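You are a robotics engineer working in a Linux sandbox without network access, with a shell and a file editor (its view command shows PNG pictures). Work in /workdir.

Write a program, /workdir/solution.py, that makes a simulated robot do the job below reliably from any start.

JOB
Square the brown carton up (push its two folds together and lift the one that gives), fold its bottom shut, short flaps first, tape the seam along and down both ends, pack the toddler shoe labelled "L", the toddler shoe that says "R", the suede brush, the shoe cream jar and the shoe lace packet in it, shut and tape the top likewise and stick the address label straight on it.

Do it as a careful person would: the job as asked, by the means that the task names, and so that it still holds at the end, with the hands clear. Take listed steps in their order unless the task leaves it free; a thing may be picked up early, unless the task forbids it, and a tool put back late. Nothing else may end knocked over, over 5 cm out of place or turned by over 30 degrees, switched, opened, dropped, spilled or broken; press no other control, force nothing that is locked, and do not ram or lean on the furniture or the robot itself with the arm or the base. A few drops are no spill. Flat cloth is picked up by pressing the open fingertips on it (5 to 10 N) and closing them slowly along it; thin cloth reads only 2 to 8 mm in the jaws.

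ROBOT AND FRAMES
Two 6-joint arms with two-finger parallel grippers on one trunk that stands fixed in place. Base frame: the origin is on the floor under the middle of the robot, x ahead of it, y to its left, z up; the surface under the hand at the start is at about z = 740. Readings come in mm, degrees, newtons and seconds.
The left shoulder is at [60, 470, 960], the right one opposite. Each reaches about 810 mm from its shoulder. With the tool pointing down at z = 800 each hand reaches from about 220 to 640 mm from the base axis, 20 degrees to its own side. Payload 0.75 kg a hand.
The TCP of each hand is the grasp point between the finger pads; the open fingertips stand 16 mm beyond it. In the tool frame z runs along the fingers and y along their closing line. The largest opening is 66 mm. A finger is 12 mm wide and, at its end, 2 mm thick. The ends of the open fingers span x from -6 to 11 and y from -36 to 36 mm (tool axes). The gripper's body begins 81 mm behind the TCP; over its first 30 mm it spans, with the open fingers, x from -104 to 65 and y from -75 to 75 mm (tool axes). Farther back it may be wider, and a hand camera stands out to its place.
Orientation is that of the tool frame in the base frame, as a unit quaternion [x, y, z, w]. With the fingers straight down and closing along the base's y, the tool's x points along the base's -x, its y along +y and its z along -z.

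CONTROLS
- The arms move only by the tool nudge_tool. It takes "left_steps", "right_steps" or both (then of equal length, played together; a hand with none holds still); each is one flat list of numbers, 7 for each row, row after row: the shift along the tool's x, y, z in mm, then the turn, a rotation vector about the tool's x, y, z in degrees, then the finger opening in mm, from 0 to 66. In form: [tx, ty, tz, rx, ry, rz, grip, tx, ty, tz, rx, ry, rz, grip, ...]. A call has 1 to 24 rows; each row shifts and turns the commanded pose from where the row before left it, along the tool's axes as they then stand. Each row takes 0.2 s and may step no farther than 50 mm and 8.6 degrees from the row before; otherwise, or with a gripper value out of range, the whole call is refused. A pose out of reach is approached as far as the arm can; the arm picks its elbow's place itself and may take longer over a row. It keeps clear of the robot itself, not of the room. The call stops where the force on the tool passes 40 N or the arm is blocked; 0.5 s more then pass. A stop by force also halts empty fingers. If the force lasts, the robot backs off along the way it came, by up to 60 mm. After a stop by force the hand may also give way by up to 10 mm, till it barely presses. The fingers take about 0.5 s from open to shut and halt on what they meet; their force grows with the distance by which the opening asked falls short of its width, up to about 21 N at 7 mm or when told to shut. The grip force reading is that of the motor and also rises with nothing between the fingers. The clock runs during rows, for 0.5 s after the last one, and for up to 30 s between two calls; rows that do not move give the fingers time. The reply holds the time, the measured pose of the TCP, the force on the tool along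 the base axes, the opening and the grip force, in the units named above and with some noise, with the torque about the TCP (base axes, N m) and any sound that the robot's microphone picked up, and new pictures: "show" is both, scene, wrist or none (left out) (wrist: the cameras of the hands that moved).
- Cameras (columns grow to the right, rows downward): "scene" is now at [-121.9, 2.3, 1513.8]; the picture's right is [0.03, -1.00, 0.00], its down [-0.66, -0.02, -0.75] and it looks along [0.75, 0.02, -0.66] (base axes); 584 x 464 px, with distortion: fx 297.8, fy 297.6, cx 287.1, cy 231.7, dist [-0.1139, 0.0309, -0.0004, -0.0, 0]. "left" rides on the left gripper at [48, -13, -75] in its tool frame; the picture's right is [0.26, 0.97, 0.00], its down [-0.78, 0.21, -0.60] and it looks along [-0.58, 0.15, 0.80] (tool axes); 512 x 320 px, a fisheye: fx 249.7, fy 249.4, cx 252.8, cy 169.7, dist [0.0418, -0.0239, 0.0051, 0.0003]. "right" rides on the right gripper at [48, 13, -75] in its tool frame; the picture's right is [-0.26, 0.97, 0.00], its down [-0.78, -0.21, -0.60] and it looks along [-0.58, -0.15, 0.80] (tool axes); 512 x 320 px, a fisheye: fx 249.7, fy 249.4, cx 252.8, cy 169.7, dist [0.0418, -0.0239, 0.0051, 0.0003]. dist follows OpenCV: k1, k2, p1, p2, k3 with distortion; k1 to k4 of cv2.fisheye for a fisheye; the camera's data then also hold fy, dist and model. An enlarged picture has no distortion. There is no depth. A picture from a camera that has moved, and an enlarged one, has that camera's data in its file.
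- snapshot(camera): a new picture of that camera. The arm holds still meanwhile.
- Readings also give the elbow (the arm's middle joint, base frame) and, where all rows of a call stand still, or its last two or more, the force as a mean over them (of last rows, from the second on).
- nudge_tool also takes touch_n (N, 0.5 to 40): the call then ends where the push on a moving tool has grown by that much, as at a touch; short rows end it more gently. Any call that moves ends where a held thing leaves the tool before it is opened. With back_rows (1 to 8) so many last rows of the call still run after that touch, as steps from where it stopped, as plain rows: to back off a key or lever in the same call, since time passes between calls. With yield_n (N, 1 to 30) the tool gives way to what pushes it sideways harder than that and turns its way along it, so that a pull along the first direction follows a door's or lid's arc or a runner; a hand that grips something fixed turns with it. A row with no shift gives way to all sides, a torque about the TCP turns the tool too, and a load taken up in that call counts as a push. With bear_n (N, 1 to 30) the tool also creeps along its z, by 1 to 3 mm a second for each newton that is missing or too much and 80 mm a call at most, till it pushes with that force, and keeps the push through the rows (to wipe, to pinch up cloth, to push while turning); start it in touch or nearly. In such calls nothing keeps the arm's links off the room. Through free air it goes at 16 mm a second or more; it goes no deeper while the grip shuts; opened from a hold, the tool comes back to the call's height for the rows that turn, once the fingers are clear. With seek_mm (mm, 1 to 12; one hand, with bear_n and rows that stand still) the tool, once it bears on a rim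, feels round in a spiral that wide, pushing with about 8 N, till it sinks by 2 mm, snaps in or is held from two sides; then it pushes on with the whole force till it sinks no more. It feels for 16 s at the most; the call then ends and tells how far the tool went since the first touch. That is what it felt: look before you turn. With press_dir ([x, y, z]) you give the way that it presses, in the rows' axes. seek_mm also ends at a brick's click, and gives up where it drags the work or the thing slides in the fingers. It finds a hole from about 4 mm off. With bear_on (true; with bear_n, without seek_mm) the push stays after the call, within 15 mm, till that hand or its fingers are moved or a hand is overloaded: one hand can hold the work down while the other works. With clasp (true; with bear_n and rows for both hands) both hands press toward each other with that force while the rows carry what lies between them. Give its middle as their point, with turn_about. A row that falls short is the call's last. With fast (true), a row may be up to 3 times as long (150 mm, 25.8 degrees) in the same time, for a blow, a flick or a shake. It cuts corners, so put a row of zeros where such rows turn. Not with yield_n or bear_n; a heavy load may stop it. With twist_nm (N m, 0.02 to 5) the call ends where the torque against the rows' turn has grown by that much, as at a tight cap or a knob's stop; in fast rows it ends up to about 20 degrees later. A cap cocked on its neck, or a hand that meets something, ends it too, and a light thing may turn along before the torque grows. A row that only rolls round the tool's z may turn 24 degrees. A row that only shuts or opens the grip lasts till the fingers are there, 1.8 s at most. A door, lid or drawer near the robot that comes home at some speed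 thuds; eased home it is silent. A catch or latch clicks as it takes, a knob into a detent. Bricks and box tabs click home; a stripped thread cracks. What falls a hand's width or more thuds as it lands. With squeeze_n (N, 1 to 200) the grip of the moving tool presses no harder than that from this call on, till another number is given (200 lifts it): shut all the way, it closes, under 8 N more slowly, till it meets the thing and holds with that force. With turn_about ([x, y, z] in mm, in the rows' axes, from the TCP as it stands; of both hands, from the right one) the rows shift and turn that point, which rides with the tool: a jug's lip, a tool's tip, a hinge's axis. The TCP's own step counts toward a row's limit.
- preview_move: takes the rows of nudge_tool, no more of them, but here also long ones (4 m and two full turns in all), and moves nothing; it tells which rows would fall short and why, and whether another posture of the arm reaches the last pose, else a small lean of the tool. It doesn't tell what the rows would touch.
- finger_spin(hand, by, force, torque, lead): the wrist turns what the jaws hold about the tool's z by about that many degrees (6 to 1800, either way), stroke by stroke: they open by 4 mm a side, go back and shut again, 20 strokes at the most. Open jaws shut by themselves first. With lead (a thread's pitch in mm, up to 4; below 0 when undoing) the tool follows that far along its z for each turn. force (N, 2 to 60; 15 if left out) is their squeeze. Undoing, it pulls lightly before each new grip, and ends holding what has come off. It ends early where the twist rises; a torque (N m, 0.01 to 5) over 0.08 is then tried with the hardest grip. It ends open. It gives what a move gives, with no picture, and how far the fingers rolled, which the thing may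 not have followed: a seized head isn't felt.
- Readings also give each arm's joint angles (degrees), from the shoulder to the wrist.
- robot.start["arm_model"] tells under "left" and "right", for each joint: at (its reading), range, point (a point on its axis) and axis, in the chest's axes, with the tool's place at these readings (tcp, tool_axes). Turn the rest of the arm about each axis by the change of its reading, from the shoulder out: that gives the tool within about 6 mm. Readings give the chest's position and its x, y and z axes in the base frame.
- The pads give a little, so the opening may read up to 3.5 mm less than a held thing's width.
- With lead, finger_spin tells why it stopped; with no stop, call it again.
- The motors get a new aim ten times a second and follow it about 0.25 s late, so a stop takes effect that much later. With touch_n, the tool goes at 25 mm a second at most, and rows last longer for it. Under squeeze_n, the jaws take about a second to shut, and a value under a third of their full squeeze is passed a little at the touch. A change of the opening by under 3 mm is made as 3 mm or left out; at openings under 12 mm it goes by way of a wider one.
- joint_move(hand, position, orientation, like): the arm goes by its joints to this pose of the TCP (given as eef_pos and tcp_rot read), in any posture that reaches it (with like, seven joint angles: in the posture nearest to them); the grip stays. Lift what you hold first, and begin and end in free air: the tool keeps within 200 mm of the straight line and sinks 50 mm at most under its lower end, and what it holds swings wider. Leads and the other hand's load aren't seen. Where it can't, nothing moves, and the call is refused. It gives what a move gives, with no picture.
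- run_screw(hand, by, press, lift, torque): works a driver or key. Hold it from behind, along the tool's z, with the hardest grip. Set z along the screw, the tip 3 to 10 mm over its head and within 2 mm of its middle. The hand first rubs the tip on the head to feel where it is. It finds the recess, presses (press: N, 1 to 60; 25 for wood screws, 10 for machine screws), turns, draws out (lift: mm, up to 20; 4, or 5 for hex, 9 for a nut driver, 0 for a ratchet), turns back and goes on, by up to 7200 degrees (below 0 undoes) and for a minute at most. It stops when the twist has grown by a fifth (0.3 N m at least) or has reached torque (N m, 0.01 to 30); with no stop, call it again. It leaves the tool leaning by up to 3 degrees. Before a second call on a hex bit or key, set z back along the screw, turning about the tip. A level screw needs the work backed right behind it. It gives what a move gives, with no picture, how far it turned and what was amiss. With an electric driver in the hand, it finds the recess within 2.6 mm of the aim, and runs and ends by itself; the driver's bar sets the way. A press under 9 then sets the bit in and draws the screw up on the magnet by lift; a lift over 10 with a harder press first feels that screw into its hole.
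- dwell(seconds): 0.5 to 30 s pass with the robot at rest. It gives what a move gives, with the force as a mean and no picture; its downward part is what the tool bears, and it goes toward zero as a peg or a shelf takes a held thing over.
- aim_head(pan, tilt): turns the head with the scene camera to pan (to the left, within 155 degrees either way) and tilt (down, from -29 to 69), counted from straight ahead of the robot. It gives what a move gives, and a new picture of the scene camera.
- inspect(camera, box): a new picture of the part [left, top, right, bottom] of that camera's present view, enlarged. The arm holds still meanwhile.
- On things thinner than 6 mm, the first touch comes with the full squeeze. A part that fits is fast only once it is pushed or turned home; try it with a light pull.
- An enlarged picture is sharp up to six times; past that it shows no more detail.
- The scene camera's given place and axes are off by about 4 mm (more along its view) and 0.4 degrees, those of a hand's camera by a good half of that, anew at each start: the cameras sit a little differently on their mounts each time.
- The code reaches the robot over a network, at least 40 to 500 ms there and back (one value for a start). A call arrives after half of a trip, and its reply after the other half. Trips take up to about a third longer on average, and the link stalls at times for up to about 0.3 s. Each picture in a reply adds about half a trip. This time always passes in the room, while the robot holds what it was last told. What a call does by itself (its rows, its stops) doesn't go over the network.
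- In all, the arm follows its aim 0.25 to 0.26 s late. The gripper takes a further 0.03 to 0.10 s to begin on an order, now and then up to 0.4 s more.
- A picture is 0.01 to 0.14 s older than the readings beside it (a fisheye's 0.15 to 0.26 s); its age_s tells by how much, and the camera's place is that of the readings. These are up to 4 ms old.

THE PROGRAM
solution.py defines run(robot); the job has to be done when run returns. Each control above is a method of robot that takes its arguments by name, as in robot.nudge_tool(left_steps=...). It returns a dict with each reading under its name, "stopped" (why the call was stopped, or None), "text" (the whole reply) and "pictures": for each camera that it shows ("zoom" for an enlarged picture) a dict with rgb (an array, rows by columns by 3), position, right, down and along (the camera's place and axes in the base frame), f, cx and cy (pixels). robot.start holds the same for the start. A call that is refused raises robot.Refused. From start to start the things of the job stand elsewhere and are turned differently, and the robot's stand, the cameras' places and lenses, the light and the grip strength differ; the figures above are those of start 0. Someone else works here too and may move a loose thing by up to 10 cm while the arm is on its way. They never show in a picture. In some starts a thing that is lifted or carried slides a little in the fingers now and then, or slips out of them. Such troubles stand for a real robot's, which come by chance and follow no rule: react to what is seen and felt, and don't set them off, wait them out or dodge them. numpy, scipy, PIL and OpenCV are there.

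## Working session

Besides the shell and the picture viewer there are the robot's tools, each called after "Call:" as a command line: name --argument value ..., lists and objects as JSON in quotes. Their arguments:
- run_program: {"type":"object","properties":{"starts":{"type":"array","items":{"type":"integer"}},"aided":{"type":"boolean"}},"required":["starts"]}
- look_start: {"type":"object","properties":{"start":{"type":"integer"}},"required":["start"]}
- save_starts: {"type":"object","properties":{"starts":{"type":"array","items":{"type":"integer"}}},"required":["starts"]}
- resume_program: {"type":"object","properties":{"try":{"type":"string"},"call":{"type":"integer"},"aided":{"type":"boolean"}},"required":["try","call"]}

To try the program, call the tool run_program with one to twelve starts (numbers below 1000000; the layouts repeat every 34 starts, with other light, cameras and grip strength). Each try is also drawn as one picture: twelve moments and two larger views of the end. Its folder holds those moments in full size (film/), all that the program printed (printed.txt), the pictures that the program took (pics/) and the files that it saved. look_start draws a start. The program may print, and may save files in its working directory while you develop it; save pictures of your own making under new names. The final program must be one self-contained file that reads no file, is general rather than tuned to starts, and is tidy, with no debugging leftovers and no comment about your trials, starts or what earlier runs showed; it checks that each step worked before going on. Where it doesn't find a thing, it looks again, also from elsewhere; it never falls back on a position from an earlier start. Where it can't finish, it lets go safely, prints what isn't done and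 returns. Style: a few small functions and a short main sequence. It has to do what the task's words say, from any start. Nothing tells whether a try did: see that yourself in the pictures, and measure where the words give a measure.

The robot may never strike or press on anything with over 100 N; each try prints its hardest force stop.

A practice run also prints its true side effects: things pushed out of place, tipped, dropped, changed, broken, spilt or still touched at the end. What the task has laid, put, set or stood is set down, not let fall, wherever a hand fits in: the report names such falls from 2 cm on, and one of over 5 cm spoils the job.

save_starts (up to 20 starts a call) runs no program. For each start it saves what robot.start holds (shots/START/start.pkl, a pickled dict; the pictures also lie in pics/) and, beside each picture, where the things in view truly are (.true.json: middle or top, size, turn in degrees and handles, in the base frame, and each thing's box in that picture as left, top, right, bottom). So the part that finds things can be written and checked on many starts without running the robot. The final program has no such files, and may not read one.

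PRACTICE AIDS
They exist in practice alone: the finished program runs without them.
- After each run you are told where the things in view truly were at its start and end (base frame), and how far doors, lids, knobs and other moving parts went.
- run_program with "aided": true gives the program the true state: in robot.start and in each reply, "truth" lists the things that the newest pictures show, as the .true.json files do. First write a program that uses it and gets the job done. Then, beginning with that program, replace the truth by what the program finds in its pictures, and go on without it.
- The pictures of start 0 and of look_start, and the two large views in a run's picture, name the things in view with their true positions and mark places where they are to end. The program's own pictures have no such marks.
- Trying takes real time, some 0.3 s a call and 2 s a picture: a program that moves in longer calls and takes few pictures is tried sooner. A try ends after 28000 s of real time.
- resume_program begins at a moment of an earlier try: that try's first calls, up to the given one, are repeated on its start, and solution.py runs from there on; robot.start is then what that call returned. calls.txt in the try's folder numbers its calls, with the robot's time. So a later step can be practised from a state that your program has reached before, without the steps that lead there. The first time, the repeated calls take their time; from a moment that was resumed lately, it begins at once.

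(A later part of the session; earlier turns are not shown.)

View /workdir/v/a.png

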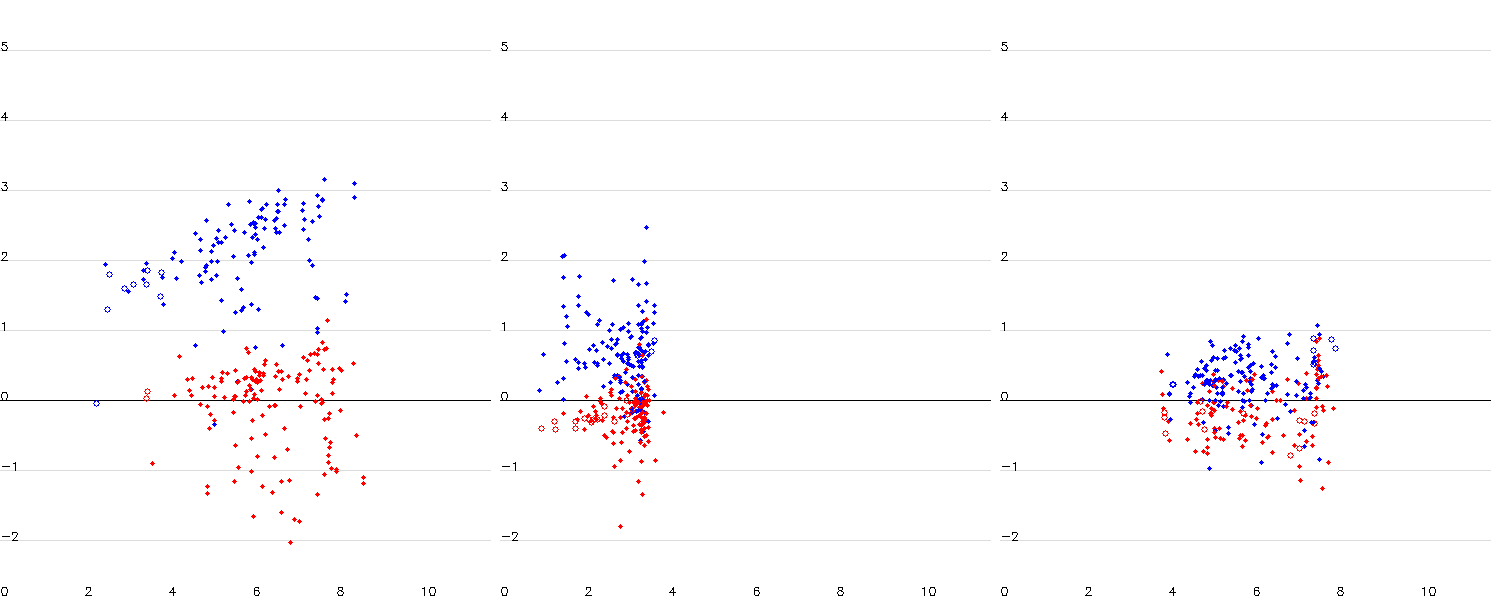

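```bash
cd /workdir && ls dev tools && wc -l dev/*.py
```

```text
dev:
base.py
c12.py
e1.py
e10.py
e11.py
e12.py
e13.py
e14.py
e15.py
e16.py
e2.py
e3.py
e4.py
e5.py
e6.py
e7.py
e8.py
e9.py
j1.py
j2.py
j3.py
j4.py
j5.py
j6.py
j7.py
j8.py
k1.py
k2.py
kin.py
m.py
p1.py
x1.py
x2.py
x3.py

tools:
b.py
cal1.py
cal2.py
cal3.py
cal4.py
col.py
dry.py
l.sh
lay.py
mont.py
stiff.py
t.py
tr.py
  206 dev/base.py
   24 dev/c12.py
   42 dev/e1.py
   23 dev/e10.py
   22 dev/e11.py
   15 dev/e12.py
    8 dev/e13.py
   10 dev/e14.py
   22 dev/e15.py
   21 dev/e16.py
   15 dev/e2.py
   24 dev/e3.py
   16 dev/e4.py
   26 dev/e5.py
    8 dev/e6.py
   17 dev/e7.py
   18 dev/e8.py
   10 dev/e9.py
   31 dev/j1.py
   50 dev/j2.py
   35 dev/j3.py
   21 dev/j4.py
   33 dev/j5.py
    4 dev/j6.py
    4 dev/j7.py
   35 dev/j8.py
    5 dev/k1.py
   14 dev/k2.py
  187 dev/kin.py
   20 dev/m.py
  173 dev/p1.py
   15 dev/x1.py
   20 dev/x2.py
    4 dev/x3.py
 1178 total
```

```bash
cd /workdir && cat dev/kin.py dev/base.py
```

```text
import numpy as np
import cv2
from scipy.spatial.transform import Rotation as Rot
from scipy.optimize import least_squares

TABLE = 740.0
UP = np.array([0.0, 0.0, 1.0])
JOINT_LIMITS = np.array([[-175, 175], [-104, 70], [2, 178], [-175, 175], [-105, 126], [-175, 175]], float)


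def vec(*a):
    return np.array(a, float)


def unit(v):
    v = np.asarray(v, float)
    return v / np.linalg.norm(v)


def turn(axis, degrees):
    return Rot.from_rotvec(unit(axis) * np.radians(degrees)).as_matrix()


def rotvec(m):
    return Rot.from_matrix(m).as_rotvec(degrees=True)


def from_rotvec(v):
    return Rot.from_rotvec(np.asarray(v, float), degrees=True).as_matrix()


def axes(z, x=None, y=None):
    """Rotation matrix with the given z axis, and its x or y axis as near as may be to the one given."""
    z = unit(z)
    if x is None:
        x = np.cross(y, z)
    x = unit(np.asarray(x, float) - z * np.dot(x, z))
    return np.c_[x, np.cross(z, x), z]


def pose(p=(0, 0, 0), r=None):
    t = np.eye(4)
    t[:3, 3] = p
    if r is not None:
        t[:3, :3] = r
    return t


def inv(t):
    return pose(-t[:3, :3].T @ t[:3, 3], t[:3, :3].T)


def at(t, p):
    return np.asarray(p, float) @ t[:3, :3].T + t[:3, 3]


def shifted(t, d):
    return pose(t[:3, 3] + d, t[:3, :3])


def blend(a, b, s):
    return pose(a[:3, 3] + s * (b[:3, 3] - a[:3, 3]), a[:3, :3] @ from_rotvec(s * rotvec(a[:3, :3].T @ b[:3, :3])))


UPPER, FORE, HAND, BEND = 305.9, 300.0, 200.0, 11.31


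def shoulder(side):
    return vec(60, 470 * side, 960)


def arm_frames(side, q):
    """Frames after each joint, and the TCP last. side is 1 for the left arm and -1 for the right."""
    ry, rz = (lambda a: turn((0, 1, 0), a)), (lambda a: turn((0, 0, 1), a))
    f1 = pose(shoulder(side), rz(-side * q[0]))
    f2 = f1 @ pose(r=ry(q[1]))
    f3 = f2 @ pose(ry(BEND) @ vec(0, 0, UPPER), ry(q[2]))
    f4 = f3 @ pose(r=rz(-side * q[3]))
    f5 = f4 @ pose((0, 0, FORE), ry(q[4]))
    f6 = f5 @ pose(r=rz(-side * q[5]))
    return [f1, f2, f3, f4, f5, f6, f6 @ pose((0, 0, HAND))]


def arm_postures(side, t):
    """The joint angles (elbow up, wrist either way) that give the TCP pose t."""
    w = t[:3, 3] - HAND * t[:3, 2] - shoulder(side)
    d = np.linalg.norm(w)
    if not 100 < d < UPPER + FORE - 0.5:
        return []
    q1 = -side * np.degrees(np.arctan2(w[1], w[0]))
    lean = np.degrees(np.arctan2(np.hypot(w[0], w[1]), w[2]) - np.arccos((UPPER ** 2 + d * d - FORE ** 2) / (2 * UPPER * d)))
    q3 = BEND + np.degrees(np.arccos((d * d - UPPER ** 2 - FORE ** 2) / (2 * UPPER * FORE)))
    q2 = lean - BEND
    m = (turn(UP, -side * q1) @ turn((0, 1, 0), q2 + q3)).T @ t[:3, :3]
    out = []
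    for s in (1, -1):
        q5 = s * np.degrees(np.arccos(np.clip(m[2, 2], -1, 1)))
        q4 = -side * np.degrees(np.arctan2(s * m[1, 2], s * m[0, 2]))
        q6 = -side * np.degrees(np.arctan2(s * m[2, 1], -s * m[2, 0]))
        out.append(vec(q1, q2, q3, q4, q5, q6))
    return out


def joint_room(q):
    return float(np.min(np.minimum(q - JOINT_LIMITS[:, 0], JOINT_LIMITS[:, 1] - q)))


class View:
    """A picture with its camera's model."""

    def __init__(self, pic):
        self.rgb = np.ascontiguousarray(pic['rgb'])
        self.f = vec(pic['f'], pic.get('fy', pic['f']))
        self.c = vec(pic['cx'], pic['cy'])
        self.model = pic.get('model')
        self.dist = np.asarray(pic.get('dist', np.zeros(5)), float)
        r = Rot.from_matrix(np.c_[pic['right'], pic['down'], pic['along']]).as_matrix()
        self.pose = pose(pic['position'], r)

    def project(self, points):
        p = at(inv(self.pose), np.atleast_2d(points))
        k = self.dist
        if self.model == 'fisheye':
            r = np.hypot(p[:, 0], p[:, 1]) + 1e-9
            a = np.arctan2(r, p[:, 2])
            b = np.minimum(a, 1.5) ** 2
            xy = p[:, :2] * (a * (1 + b * (k[0] + b * (k[1] + b * (k[2] + b * k[3])))) / r)[:, None]
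        else:
            x, y = (p[:, :2] / np.maximum(p[:, 2:], 1e-3)).T
            r2 = np.minimum(x * x + y * y, 4)
            g = 1 + r2 * (k[0] + r2 * (k[1] + r2 * k[4]))
            xy = np.c_[x * g + 2 * k[2] * x * y + k[3] * (r2 + 2 * x * x), y * g + k[2] * (r2 + 2 * y * y) + 2 * k[3] * x * y]
        return xy * self.f + self.c

    def rays(self, pixels):
        d = (np.atleast_2d(np.asarray(pixels, float)) - self.c) / self.f
        k = self.dist
        if self.model == 'fisheye':
            rd = np.hypot(d[:, 0], d[:, 1]) + 1e-9
            a = rd.copy()
            for _ in range(8):
                b = a * a
                a = rd / (1 + b * (k[0] + b * (k[1] + b * (k[2] + b * k[3]))))
            v = np.c_[d * (np.sin(a) / rd)[:, None], np.cos(a)]
        else:
            xy = cv2.undistortPoints(d[:, None], np.eye(3), k)[:, 0]
            v = np.c_[xy, np.ones(len(d))]
            v /= np.linalg.norm(v, axis=1)[:, None]
        return v @ self.pose[:3, :3].T

    def on_plane(self, pixels, z):
        v = self.rays(pixels)
        o = self.pose[:3, 3]
        return o + v * ((z - o[2]) / v[:, 2])[:, None]

    def flat(self, frame, xs, ys):
        """The picture as it falls on the xy plane of frame: rows follow xs and columns ys."""
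        gx, gy = np.meshgrid(xs, ys, indexing='ij')
        uv = self.project(at(frame, np.c_[gx.ravel(), gy.ravel(), np.zeros(gx.size)])).astype(np.float32)
        return cv2.remap(self.rgb, uv[:, 0].reshape(gx.shape), uv[:, 1].reshape(gx.shape), cv2.INTER_LINEAR)


def path_postures(side, poses):
    """For each wrist posture, the joint angles along the poses and the least room to a limit on the way, best first."""
    all_qs = [arm_postures(side, t) for t in poses]
    if not all(all_qs):
        return []
    found = []
    for q in all_qs[0]:
        track = []
        for qs in all_qs:
            q = min((q + (c - q + 180) % 360 - 180 for c in qs), key=lambda c, q=q: np.abs(c - q).sum())
            track.append(q)
        track = np.array(track)
        bent = min(track[:, 2].min() - 35, np.abs(track[:, 4]).min() - 5)
        jump = 70 - np.abs(np.diff(track, axis=0)).max() if len(track) > 1 else 70
        found.append((min(joint_room(track), bent, jump), track))
    return sorted(found, key=lambda f: -f[0])


def densely(poses, n=4):
    return [blend(a, b, s) for a, b in zip(poses, poses[1:]) for s in np.arange(n) / n] + [poses[-1]]


def room(side, poses):
    found = path_postures(side, poses)
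    return found[0][0] if found else -99
import json, pickle, time
np.set_printoptions(precision=1, suppress=True, linewidth=200)
SIDE = {'left': 1, 'right': -1}


def log(*a):
    with open('log.txt', 'a') as f:
        print(*a, file=f)


HOME = vec(10, 0, 105, 0, 75, 0)


def torques(side, f, point, force):
    hinges = [-side * f[0][:3, 2], f[1][:3, 1], f[2][:3, 1], -side * f[3][:3, 2], f[4][:3, 1], -side * f[5][:3, 2]]
    return np.array([a @ np.cross(point - x[:3, 3], force) for a, x in zip(hinges, f)]) / 1000


class Arm:
    def __init__(self, hand, reply):
        self.hand, self.side = hand, SIDE[hand]
        self.zero, self.shift = np.zeros(6), np.zeros(3)
        self.grip = 66.0
        self.read(reply)
        self.sent = self.raw
        self.q = self.joints.copy()
        self.aim = self.raw
        self.drag = np.zeros(6)
        self.trim = np.zeros(6)
        self.burden = np.zeros(4)

    def read(self, r):
        self.raw = pose(r[self.hand + '_eef_pos'], Rot.from_quat(r[self.hand + '_tcp_rot']).as_matrix())
        self.joints = np.delete(r[self.hand + '_joint angles'], 2)
        self.force, self.width = np.array(r[self.hand + '_contact_force']), r[self.hand + '_gripper_width']

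    def true(self, q):
        return shifted(arm_frames(self.side, q + self.zero)[-1], self.shift)

    @property
    def tcp(self):
        return self.true(self.joints) @ inv(arm_frames(self.side, self.joints)[-1]) @ self.raw

    def solve(self, t, near=None):
        near = self.q if near is None else near
        qs = [q - self.zero for q in arm_postures(self.side, shifted(t, -self.shift))]
        qs = [near + (q - near + 180) % 360 - 180 for q in qs]
        return min(qs, key=lambda q: np.abs(q - near).sum()) if qs else None

    def lead(self, t):
        q = self.solve(t)
        if q is None or joint_room(q) < 0:
            raise RuntimeError(f'{self.hand} out of reach {t[:3,3]} {q}')
        self.drag = np.clip(self.drag + (q - self.q) / 0.4, -1, 1)
        self.trim = self.trim * np.exp(-np.abs(q - self.q).max() / 15)
        self.q, self.aim = q, t
        f = arm_frames(self.side, q)
        load = sum(m * np.hypot(*(f[i][:2, 3] - f[0][:2, 3])) for i, m in ((2, 0.0085), (4, 0.0060), (6, 0.0045)))
        held = torques(self.side, f, at(f[6], self.burden[:3]), -UP * self.burden[3])
        load += held[1]
        band = vec(0.13, 0.55 + 0.06 * load, 0.35 + 0.15 * held[2], 0.05, 0.2, 0.15)
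        bias = vec(0, 0.9 - 0.225 * load, 0, 0, -0.17, 0) - held * vec(0, 0.06, 0.25, 1.2, 1.1, 5.5)
        return arm_frames(self.side, q + bias + band * self.drag + self.trim)[-1]


class Rig:
    def __init__(self, robot, state=None):
        self.robot, self.last, self.calls = robot, robot.start, 0
        self.arm = {h: Arm(h, robot.start) for h in SIDE}
        self.mem = {}
        self.states = {}
        self.trace = []
        self.reply = robot.start
        if state:
            self.mem, self.calls = state['mem'], state['calls']
            for h in SIDE:
                self.arm[h].__dict__.update(state['arm'][h])
        self.L, self.R = self.arm['left'], self.arm['right']

    def mark(self, name):
        if 'left_eef_pos' not in self.reply:
            self.call('dwell', seconds=0.5)
        self.states[name] = pickle.dumps(dict(arm={h: a.__dict__ for h, a in self.arm.items()}, mem=self.mem, calls=self.calls))
        pickle.dump(self.states, open('states.pkl', 'wb'))
        log('== mark', name, 'call', self.calls, 't', self.last['time_s'])

    def call(self, name, **kw):
        r = getattr(self.robot, name)(**kw)
        self.calls += 1
        if 'left_eef_pos' in r:
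            self.last = r
            for a in self.arm.values():
                a.read(r)
        self.reply = r
        self.trace.append(dict(n=self.calls, name=name, arm={h: dict(a.__dict__, tcp=a.tcp) for h, a in self.arm.items()}, r={k: v for k, v in r.items() if k != 'pictures'}))
        return r

    def dump(self):
        pickle.dump(self.trace, open('trace.pkl', 'wb'))

    def say(self, hand, tag=''):
        a, r = self.arm[hand], self.last
        t = a.tcp
        extra = [l for l in r['text'].split('\n') if not l.startswith(('left', 'right', 'chest', 'head', 'time_s', 'stops so far', 'stopped in'))]
        log(f'#{self.calls} {tag} {hand[0]}', np.round(t[:3, 3]).astype(int), 'off', t[:3, 3] - a.aim[:3, 3], rotvec(t[:3, :3] @ a.aim[:3, :3].T), 'F', np.round(a.force).astype(int),
            'w', a.width, 'q', np.round(a.joints).astype(int), *extra)

    def truth(self, word):
        return [t for t in self.reply.get('truth') or self.last.get('truth', []) if word in t['name']]

    def tell(self, *words):
        def one(t):
            n = t['name'].replace('brown carton', 'c')
            if 'now' in t:
                return ''.join(w[0] for w in n.split()[1:]).replace('bb', 'kb', 1 if 'back' in n else 0) + f"={t['now']:.0f}"
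            return f"{n} {[int(x) for x in t.get('centre', t.get('top'))]} y{t['yaw']:.0f} t{t.get('tilt')}"
        log('   ', ' '.join(sorted(one(t) for w in words for t in self.truth(w))))

    def move(self, speed=150.0, spin=40.0, grip=None, rest=0, **kw):
        """Lead the hands through lists of poses."""
        paths = {h: kw.pop(h) for h in SIDE if h in kw}
        paths = {h: [p] if isinstance(p, np.ndarray) else list(p) for h, p in paths.items()}
        for h in paths:
            if grip is not None:
                self.arm[h].grip = grip.get(h, self.arm[h].grip) if isinstance(grip, dict) else grip
        steps, prev = [], {h: self.arm[h].aim for h in paths}
        for k in range(max(map(len, paths.values()))):
            goal = {h: p[min(k, len(p) - 1)] for h, p in paths.items()}
            n = max(max(np.linalg.norm(goal[h][:3, 3] - prev[h][:3, 3]) / min(speed * 0.2, 35), np.linalg.norm(rotvec(prev[h][:3, :3].T @ goal[h][:3, :3])) / min(spin * 0.2, 6.5)) for h in paths)
            n = max(int(np.ceil(n - 1e-6)), 1)
            steps += [{h: blend(prev[h], goal[h], (i + 1) / n) for h in paths} for i in range(n)]
            prev = goal
        steps += [prev] * rest
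        lines = []
        for s in steps:
            goal = {h: self.arm[h].lead(s[h]) for h in paths}
            gaps = [inv(self.arm[h].sent) @ goal[h] for h in paths]
            n = 1 + int(max(max(np.linalg.norm(d[:3, 3]) / 48, np.linalg.norm(rotvec(d[:3, :3])) / 8.4) for d in gaps))
            for i in range(n, 0, -1):
                line = {}
                for h in paths:
                    a = self.arm[h]
                    c = blend(a.sent, goal[h], 1 / i)
                    d, a.sent = inv(a.sent) @ c, c
                    line[h] = [round(float(x), 4) for x in (*d[:3, 3], *rotvec(d[:3, :3]), a.grip)]
                lines.append(line)
        for k in range(0, len(lines), 24):
            rows = {h + '_steps': [x for line in lines[k:k + 24] for x in line[h]] for h in paths}
            r = self.call('nudge_tool', **rows, **kw)
            if r['stopped']:
                for h, a in self.arm.items():
                    a.sent = a.raw
                    if h in paths:
                        self.say(h, 'STOP ' + r['stopped'][:90])
                        a.aim, a.q = a.tcp, a.joints.copy()
                return r['stopped']

    def settle(self, *hands, tries=2, tol=1.5):
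        for _ in range(tries):
            off = [h for h in hands if np.linalg.norm(self.arm[h].tcp[:3, 3] - self.arm[h].aim[:3, 3]) > tol]
            if not off:
                return
            for h in off:
                a = self.arm[h]
                a.trim = a.trim + 0.9 * (a.q - a.solve(a.tcp))
            self.move(**{h: self.arm[h].aim for h in off}, rest=1)

    def swing(self, hand, t, near=None):
        a = self.arm[hand]
        if near is not None:
            a.q = a.solve(t, np.asarray(near, float))
        a.trim = np.zeros(6)
        a.sent = a.lead(t)
        self.call('joint_move', hand=hand, position=a.sent[:3, 3].tolist(), orientation=Rot.from_matrix(a.sent[:3, :3]).as_quat().tolist(), like=[float(x) for x in np.insert(a.q, 2, 0)])

    def jaws(self, hand, width, rest=1, **kw):
        self.move(**{hand: self.arm[hand].aim}, grip=width, rest=rest, **kw)

    def snap(self, cam):
        return View(self.call('snapshot', camera=cam)['pictures'][cam])

    def head(self, pan, tilt):
        self.scene = View(self.call('aim_head', pan=pan, tilt=tilt)['pictures']['scene'])
        self.mem['scene'] = {k: v for k, v in self.reply['pictures']['scene'].items() if k != 'rgb'}
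        return self.scene

    def zoom(self, point, half, cam='scene', view=None):
        v = view or View(dict(self.mem['scene'], rgb=np.zeros((464, 584, 3), np.uint8)))
        u = v.project(point)[0]
        s = half * v.f[0] / np.linalg.norm(point - v.pose[:3, 3])
        h, w = v.rgb.shape[:2]
        s = min(s, h / 2 - 1)
        u = np.clip(u, [s * w / h, s], [w - s * w / h, h - s])
        return View(self.call('inspect', camera=cam, box=[int(u[0] - s * w / h), int(u[1] - s), int(u[0] + s * w / h), int(u[1] + s)])['pictures']['zoom'])


DOWN = axes(-UP, x=(-1, 0, 0))


def run(robot):
    g = Rig(robot, pickle.loads(STATE) if STATE else None)
    try:
        main(g)
    finally:
        g.mark('end')
        g.dump()
```

```bash
cd /workdir && cat dev/c12.py dev/p1.py dev/m.py; cat tools/b.py
```

```text
def begin(g):
    g.R.zero, g.R.shift = vec(.8,.3,-.1,-2.3,-1,1), vec(-3.3,1,.6)
    g.L.zero, g.L.shift = vec(-.5,.2,-.5,2.2,3,-1.4), vec(7.3,3.6,-.2)
    g.head(0,52)
def tool(tip,z,y=None,x=None):
    r=axes(z,x=x,y=y)
    return pose(np.asarray(tip,float)-16*r[:,2],r)
def lean(az,el):
    """direction pointing to azimuth az, el degrees below the level"""
    a,e=np.radians([az,el]); return vec(np.cos(a)*np.cos(e),np.sin(a)*np.cos(e),-np.sin(e))
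def clasp_hand(s,psi,gap,point=(0,0,0),lean=35,flip=1):
    u=vec(np.sin(np.radians(psi)),0,np.cos(np.radians(psi))); l=np.radians(lean)
    return tool(vec(*point)+vec(0,s*(120+gap),0),-np.sin(l)*u-s*np.cos(l)*vec(0,1,0),x=-u*flip)
def go(g,hand,path,**kw):
    """joint move to the start of a path, in the posture that suits the whole path"""
    a=g.arm[hand]; p=path_postures(a.side,path)
    if not p: raise RuntimeError(f'{hand} no path {[(t[:3,3].round().tolist()) for t in path if not arm_postures(a.side,t)]}')
    p.sort(key=lambda f: np.abs(f[1][0]-a.q).max()+np.abs(f[1][:,3]).mean()+30*max(0,12-f[0]))
    log('   room',hand,[int(x[0]) for x in p],'from',a.q.round(),'to',p[0][1][0].round(),'end',p[0][1][-1].round())
    g.swing(hand,path[0],near=p[0][1][0])
def walls(g): log('    ',[(x['name'][13:18],[int(c) for c in x['centre']],x.get('now')) for x in g.truth('wall')])

def note(g,*a):
    if isinstance(getattr(type(g.robot),'world',None),dict): g.robot.world['carton']=a
def point(tip, az, el, roll=0):
    r = turn(UP, az) @ turn((0, 1, 0), el - 90) @ DOWN @ turn(UP, roll)
    return pose(np.asarray(tip, float) - 16 * r[:, 2], r)

def flat_frame(x, y, yaw):
    return pose((x, y, TABLE), turn(UP, yaw))

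def standing(x, y, yaw, z=137):
    return pose((x, y, TABLE + z), turn(UP, yaw))

def lying(F):
    return F @ pose((0, 0, 88.5), axes((-1, 0, 0), x=UP))

def back(t, d):
    return t @ pose((0, 0, -d))

def raised(t, d):
    return shifted(t, UP * d)

def yaw_of(t):
    return np.degrees(np.arctan2(t[1, 0], t[0, 0]))

def flap_tip(wall, a, r, along=0, off=6):
    d, h = (120, 47) if wall % 180 else (85, 50.5)
    s, c = np.sin(np.radians(a)), np.cos(np.radians(a))
    return turn(UP, wall) @ vec(d - r * s + off * c, along, h + r * c + off * s)

def flaps(g, tag=''):
    def one(t):
        n=t['name'][13:].replace(' flap','').replace('back','K').replace('front','F').replace('left','L').replace('right','R').replace(' bottom','b').replace(' top','t').replace(' wall','w')
        return f"{n}={t['now']:.0f}" if 'now' in t else f"{n}{[int(x) for x in t.get('centre',t.get('top'))]} y{t['yaw']:.0f} t{t.get('tilt')}"
    log('    ',g.calls,tag,g.last['time_s'],' '.join(sorted(one(t) for t in g.truth('carton') if not (abs(t.get('now',9))<1 and 'top' in t['name']))))

def true_lying(g, guess):
    t = [t for t in g.truth('carton') if t['name'] == 'brown carton']
    return flat_frame(*t[0]['centre'][:2], t[0]['yaw'] + 90) if t else guess

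def true_standing(g, guess):
    g.call('aim_head', pan=0, tilt=52); flaps(g)
    t = g.truth('carton inside')
    if not t: return guess
    yaw = yaw_of(guess)
    W = pose((*t[0]['top'][:2], guess[2, 3]), turn(UP, yaw + (t[0]['yaw'] + 90 - yaw + 90) % 180 - 90))
    note(g, W)
    return W

PINCH = pose((86.75, -20, 95), turn((1, 0, 0), -25)) @ pose((0, 0, 16), axes(-UP, x=(0, 1, 0)))

def stand(g, C, W):
    A = standing(W[0, 3] + 15, W[1, 3] + 30, 15)
    def K(s):
        k = blend(C, A, s)
        low = min(at(k, (x, y, z))[2] for x in (-88.5, 88.5) for z in (-137, 0) for y in (-123, 123))
        return raised(k, TABLE + min(200 * s, 20) - low)
    way = [K(s) @ PINCH for s in np.linspace(0.1, 1, 10)] + [raised(blend(A, W, s), 20) @ PINCH for s in np.linspace(0.2, 1, 5)]
    T = C @ PINCH
    go(g, 'left', [shifted(back(T, 70), C[:3, 1] * 100 + UP * 110), back(T, 70), T] + way)
    g.move(left=back(T, 65), grip=40, rest=1); g.settle('left')
    g.move(left=T, rest=1); g.settle('left')
    g.jaws('left', 0, rest=2); g.say('left')
    g.move(left=way, speed=100, rest=1); g.settle('left')
    g.move(left=raised(W, -4) @ PINCH, speed=40, rest=2)
    g.jaws('left', 30, rest=2)
    g.move(left=[back(g.L.aim, 80), shifted(back(g.L.aim, 80), vec(0, 150, 30))])

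def sink_shorts(g, W):
    def P(wall, a):
        return W @ point(flap_tip(wall, a, np.interp(a, [60, 140], [62, 50]), 20 if wall == 270 else -20, 5), 0, 68)
    for wall in (270, 90):
        arc = [P(wall, a) for a in range(36, 129, 9)]
        if wall == 270: go(g, 'right', [shifted(back(arc[0], 45), -W[:3, 0] * 40)] + arc)
        g.move(right=[back(arc[0], 30), arc[0]], grip=0); g.settle('right')
        g.move(right=arc, speed=50, rest=12, show='scene'); flaps(g, wall)
        g.move(right=[back(P(wall, 100), 30), back(P(wall, 60), 60)], speed=80, rest=1, show='scene'); flaps(g, 'free')
    g.move(right=shifted(back(g.R.aim, 30), -W[:3, 0] * 90))

def wedge(W, s, h, lean=0, t=-15):
    return W @ pose((t, s, 47 + h), turn((1, 0, 0), -lean)) @ point((0, 0, 0), 180, 75)

def right_fold(W, a, press=14):
    return W @ point(flap_tip(180, a, 86.4, 82, 2) + UP * (8 - press), 25, np.interp(a, [15, 55, 95], [10, 24, 40])) @ pose((0, 0, 20))

def left_fold(W, a, press=14):
    return W @ point(flap_tip(0, a, 86.4, 45, 2) + UP * (8 - press), 190, np.interp(a, [15, 90], [10, 22]), 180) @ pose((0, 0, 20))

def fold_right_long(g, W):
    E = lambda a, p=14: right_fold(W, a, p)
    way = [wedge(W, 90, 150, 30), wedge(W, 10, 60, 14), wedge(W, 0, 15)]
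    go(g, 'right', [raised(back(E(0), 90), 50), E(0, -15)] + [E(a) for a in range(0, 96, 10)])
    go(g, 'left', way + [wedge(W, 0, -35)])
    g.move(left=way, grip=66); g.settle('left')
    g.move(left=wedge(W, 0, -34), speed=30, rest=1, show='scene'); flaps(g, 'wedge')
    g.move(right=E(0, -15), grip=0); g.settle('right')
    g.move(right=[E(a) for a in (0, 5, 10, 15, 22, 30, 38, 45)], speed=35, rest=1, show='scene'); flaps(g, 45)
    g.jaws('left', 20, rest=2)
    g.move(left=way[::-1] + [shifted(way[0], W[:3, 0] * 200)])
    g.move(right=[E(a) for a in range(55, 96, 10)], speed=45, rest=5, show='scene'); flaps(g, 90)
    g.move(right=[E(70, -10), E(50, -30)], rest=2)

def fold_left_long(g, W):
    R = lambda a, dz=0: W @ point(flap_tip(180, a, 58, 45, 5) + UP * dz, 25, 45)
    E = lambda a, p=14: left_fold(W, a, p)
    go(g, 'left', [raised(back(E(0), 90), 50), E(0, -15)] + [E(a) for a in range(0, 91, 10)])
    g.move(left=E(0, -15), right=R(40, 15), grip=0); g.settle('right', 'left')
    g.move(right=[R(a) for a in range(40, 91, 10)] + [R(90, -10)], speed=45, rest=1)
    g.move(left=[E(a) for a in (0, 5, 10, 15, 22, 30, 38, 45, 60, 75, 90)], speed=35, rest=1, show='scene'); g.say('left'); flaps(g)
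    g.move(right=back(raised(g.R.aim, 40), 60), rest=1)

def on_gun(rho):
    return point((-45 + 12 * np.cos(np.radians(rho)), -15, -1 - 12 * np.sin(np.radians(rho))), 0, rho, 180)

def gun_at(W, s, h, phi, t=0):
    c, n = np.cos(np.radians(phi)), np.sin(np.radians(phi))
    x, y = vec(0, -n, -c), vec(0, -c, n)
    return W @ pose((t, s, 54 + h), np.c_[x, y, np.cross(x, y)]) @ pose((-142, 51.5, 1))

def gunrel(g):
    for t in g.truth('tape gun'):
        I = inv(g.R.tcp @ inv(g.mem['hold']))
        c, h = at(I, t['centre']), at(I, t['handles'][0])
        return c, c + 1.5 * (c - h + (-94, -17, 0))

def gun_way(G, W, H, yaw):
    nose = vec(148, -52, -29)
    def tilted(a):
        k = pose(r=turn(UP, yaw * min(a / 16, 1))) @ G
        slide = k[:3, 0] * 230 * (np.cos(np.radians(a)) - 1)
        k = k @ pose(r=turn((0, 1, 0), a))
        return shifted(k, at(G, nose) + slide - at(k, nose)) @ H
    up = [tilted(a) for a in np.linspace(0, 56, 15)]
    end = gun_at(W, -185, 10, 12) @ H
    mid = blend(up[-1], end, 0.5)
    return up, [raised(up[-1], 25), raised(mid, 35), end]

def take_gun(g, G, W, rho=55):
    H = g.mem['hold'] = on_gun(rho)
    for yaw in (0, -10, -20, -30, -40):
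        up, way = gun_way(G, W, H, yaw)
        r = room(-1, up + densely(way)); log('   yaw', yaw, r, path_postures(-1, up + densely(way))[0][1][::3].round().astype(int).tolist() if r > -99 else '')
        if r > 11: break
    T = up[0]
    go(g, 'right', [raised(back(T, 40), 60), T] + up + densely(way))
    g.move(right=raised(back(T, 40), 10), grip=45); g.settle('right')
    g.move(right=T, speed=60, rest=1); g.settle('right')
    g.jaws('right', 0, rest=2)
    g.move(right=up, speed=80, spin=25, rest=1, show='scene'); log('   gun', g.R.width, gunrel(g))
    g.R.burden = vec(*at(inv(H), (25, 0, -4)), 4)
    g.move(right=way, speed=100, spin=30, rest=1, show='scene'); log('   gun', g.R.width, gunrel(g))
    nose = gunrel(g)[1] if abs(gunrel(g)[1][2]) < 60 else vec(0, 0, 0)
    g.mem['hold'] = on_gun(rho + nose[2] / 3.3)

def tape(g, W):
    T = lambda s, h, phi, t=0: gun_at(W, s, h, phi, t) @ g.mem['hold']
    look = lambda s, h=0: g.zoom(at(W, (0, s, 54 + h)), 90)
    def step(*keys, speed=30):
        g.move(right=[T(*k) for k in keys], speed=speed, spin=20, rest=1, show='scene')
        p = at(inv(W) @ g.R.tcp @ inv(g.mem['hold']), (142, -51.5, -1)) - (0, 0, 54)
        log('  #', g.calls, keys[-1], 'roller t,s,h', p, 'F', W[:3, :3].T @ g.R.force, 'w', g.R.width, 'q3', g.R.joints[2], gunrel(g))
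    if 'half' not in g.mem:
        step((-165, -50, 8), speed=80); g.settle('right')
        step((-98, -50, 8), (-98, -5, 8), (-98, 14, 10), (-85, 4, 14), (-15, 4, 16))
        L = lambda h: W @ point((55, -10, 54 + h), 185, 30, 180)
        g.move(left=[raised(g.L.aim, 35), L(25)]); g.move(left=L(-14), speed=40, rest=1); flaps(g)
        g.mem['half'] = 1; g.mark('half')
    step((60, 4, 20), (122, 4, 28), (156, 10, 38), speed=40)
    step((156, -18, 58)); look(120, -20)
    step((102, -20, 60)); look(120, -20)
    step((102, -60, 60)); look(120, -40)
    g.mark('down')
    step((140, -58, 60), (144, -78, 50)); look(120, -40)
    step((136, -80, 20))
    step((175, -70, 25), (170, 30, 10), (60, 60, 10), speed=80); look(90, -20); flaps(g)
    g.mem.pop('half')
def main(g):
    F = true_lying(g, flat_frame(459, 105, -2)); C = lying(F); note(g, C)
    W = standing(372, -15, 67)
    go(g, 'right', [point((300, -250, 1030), 70, 80)])
    stand(g, C, W); note(g, W)
    go(g, 'left', [point((300, 300, 1050), -60, 80)])
    W = true_standing(g, W)
    sink_shorts(g, W)
    W = true_standing(g, W)
    g.mark('sunk')
    fold_right_long(g, W)
    W = true_standing(g, W)
    g.mark('one')
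    fold_left_long(g, W)
    g.move(right=shifted(g.R.aim, vec(-20, -120, 20)))
    W = true_standing(g, W)
    g.mark('shut')
    take_gun(g, pose((455, -298, 769), turn(UP, 5)), W)
    g.mark('gun')
    tape(g, W)
"""b.py exp.py [run mark]: build solution.py from the dev parts"""
import sys,pickle,glob,os,io
parts=['dev/kin.py','dev/base.py']+[p for p in sys.argv[1].split(',')]
src='\n'.join(open('/workdir/'+p).read() for p in parts)
st=None
if len(sys.argv)>2:
    d=glob.glob('/workdir/runs/%03d_*'%int(sys.argv[2]))[0]
    S=pickle.load(open(d+'/states.pkl','rb')); st=S[sys.argv[3]]
    class U(pickle.Unpickler):
        def find_class(s,m,n):
            try: return super().find_class(m,n)
            except Exception: return type(n,(),{})
    n=U(io.BytesIO(st)).load()['calls']; print(os.path.basename(d),'call',n)
open('/workdir/solution.py','w').write(src+'\nSTATE = %r\n'%st)
compile(src,'s','exec')
os.system('python3 /workdir/tools/dry.py '+(f'{sys.argv[2]} {n}' if st else ''))
```

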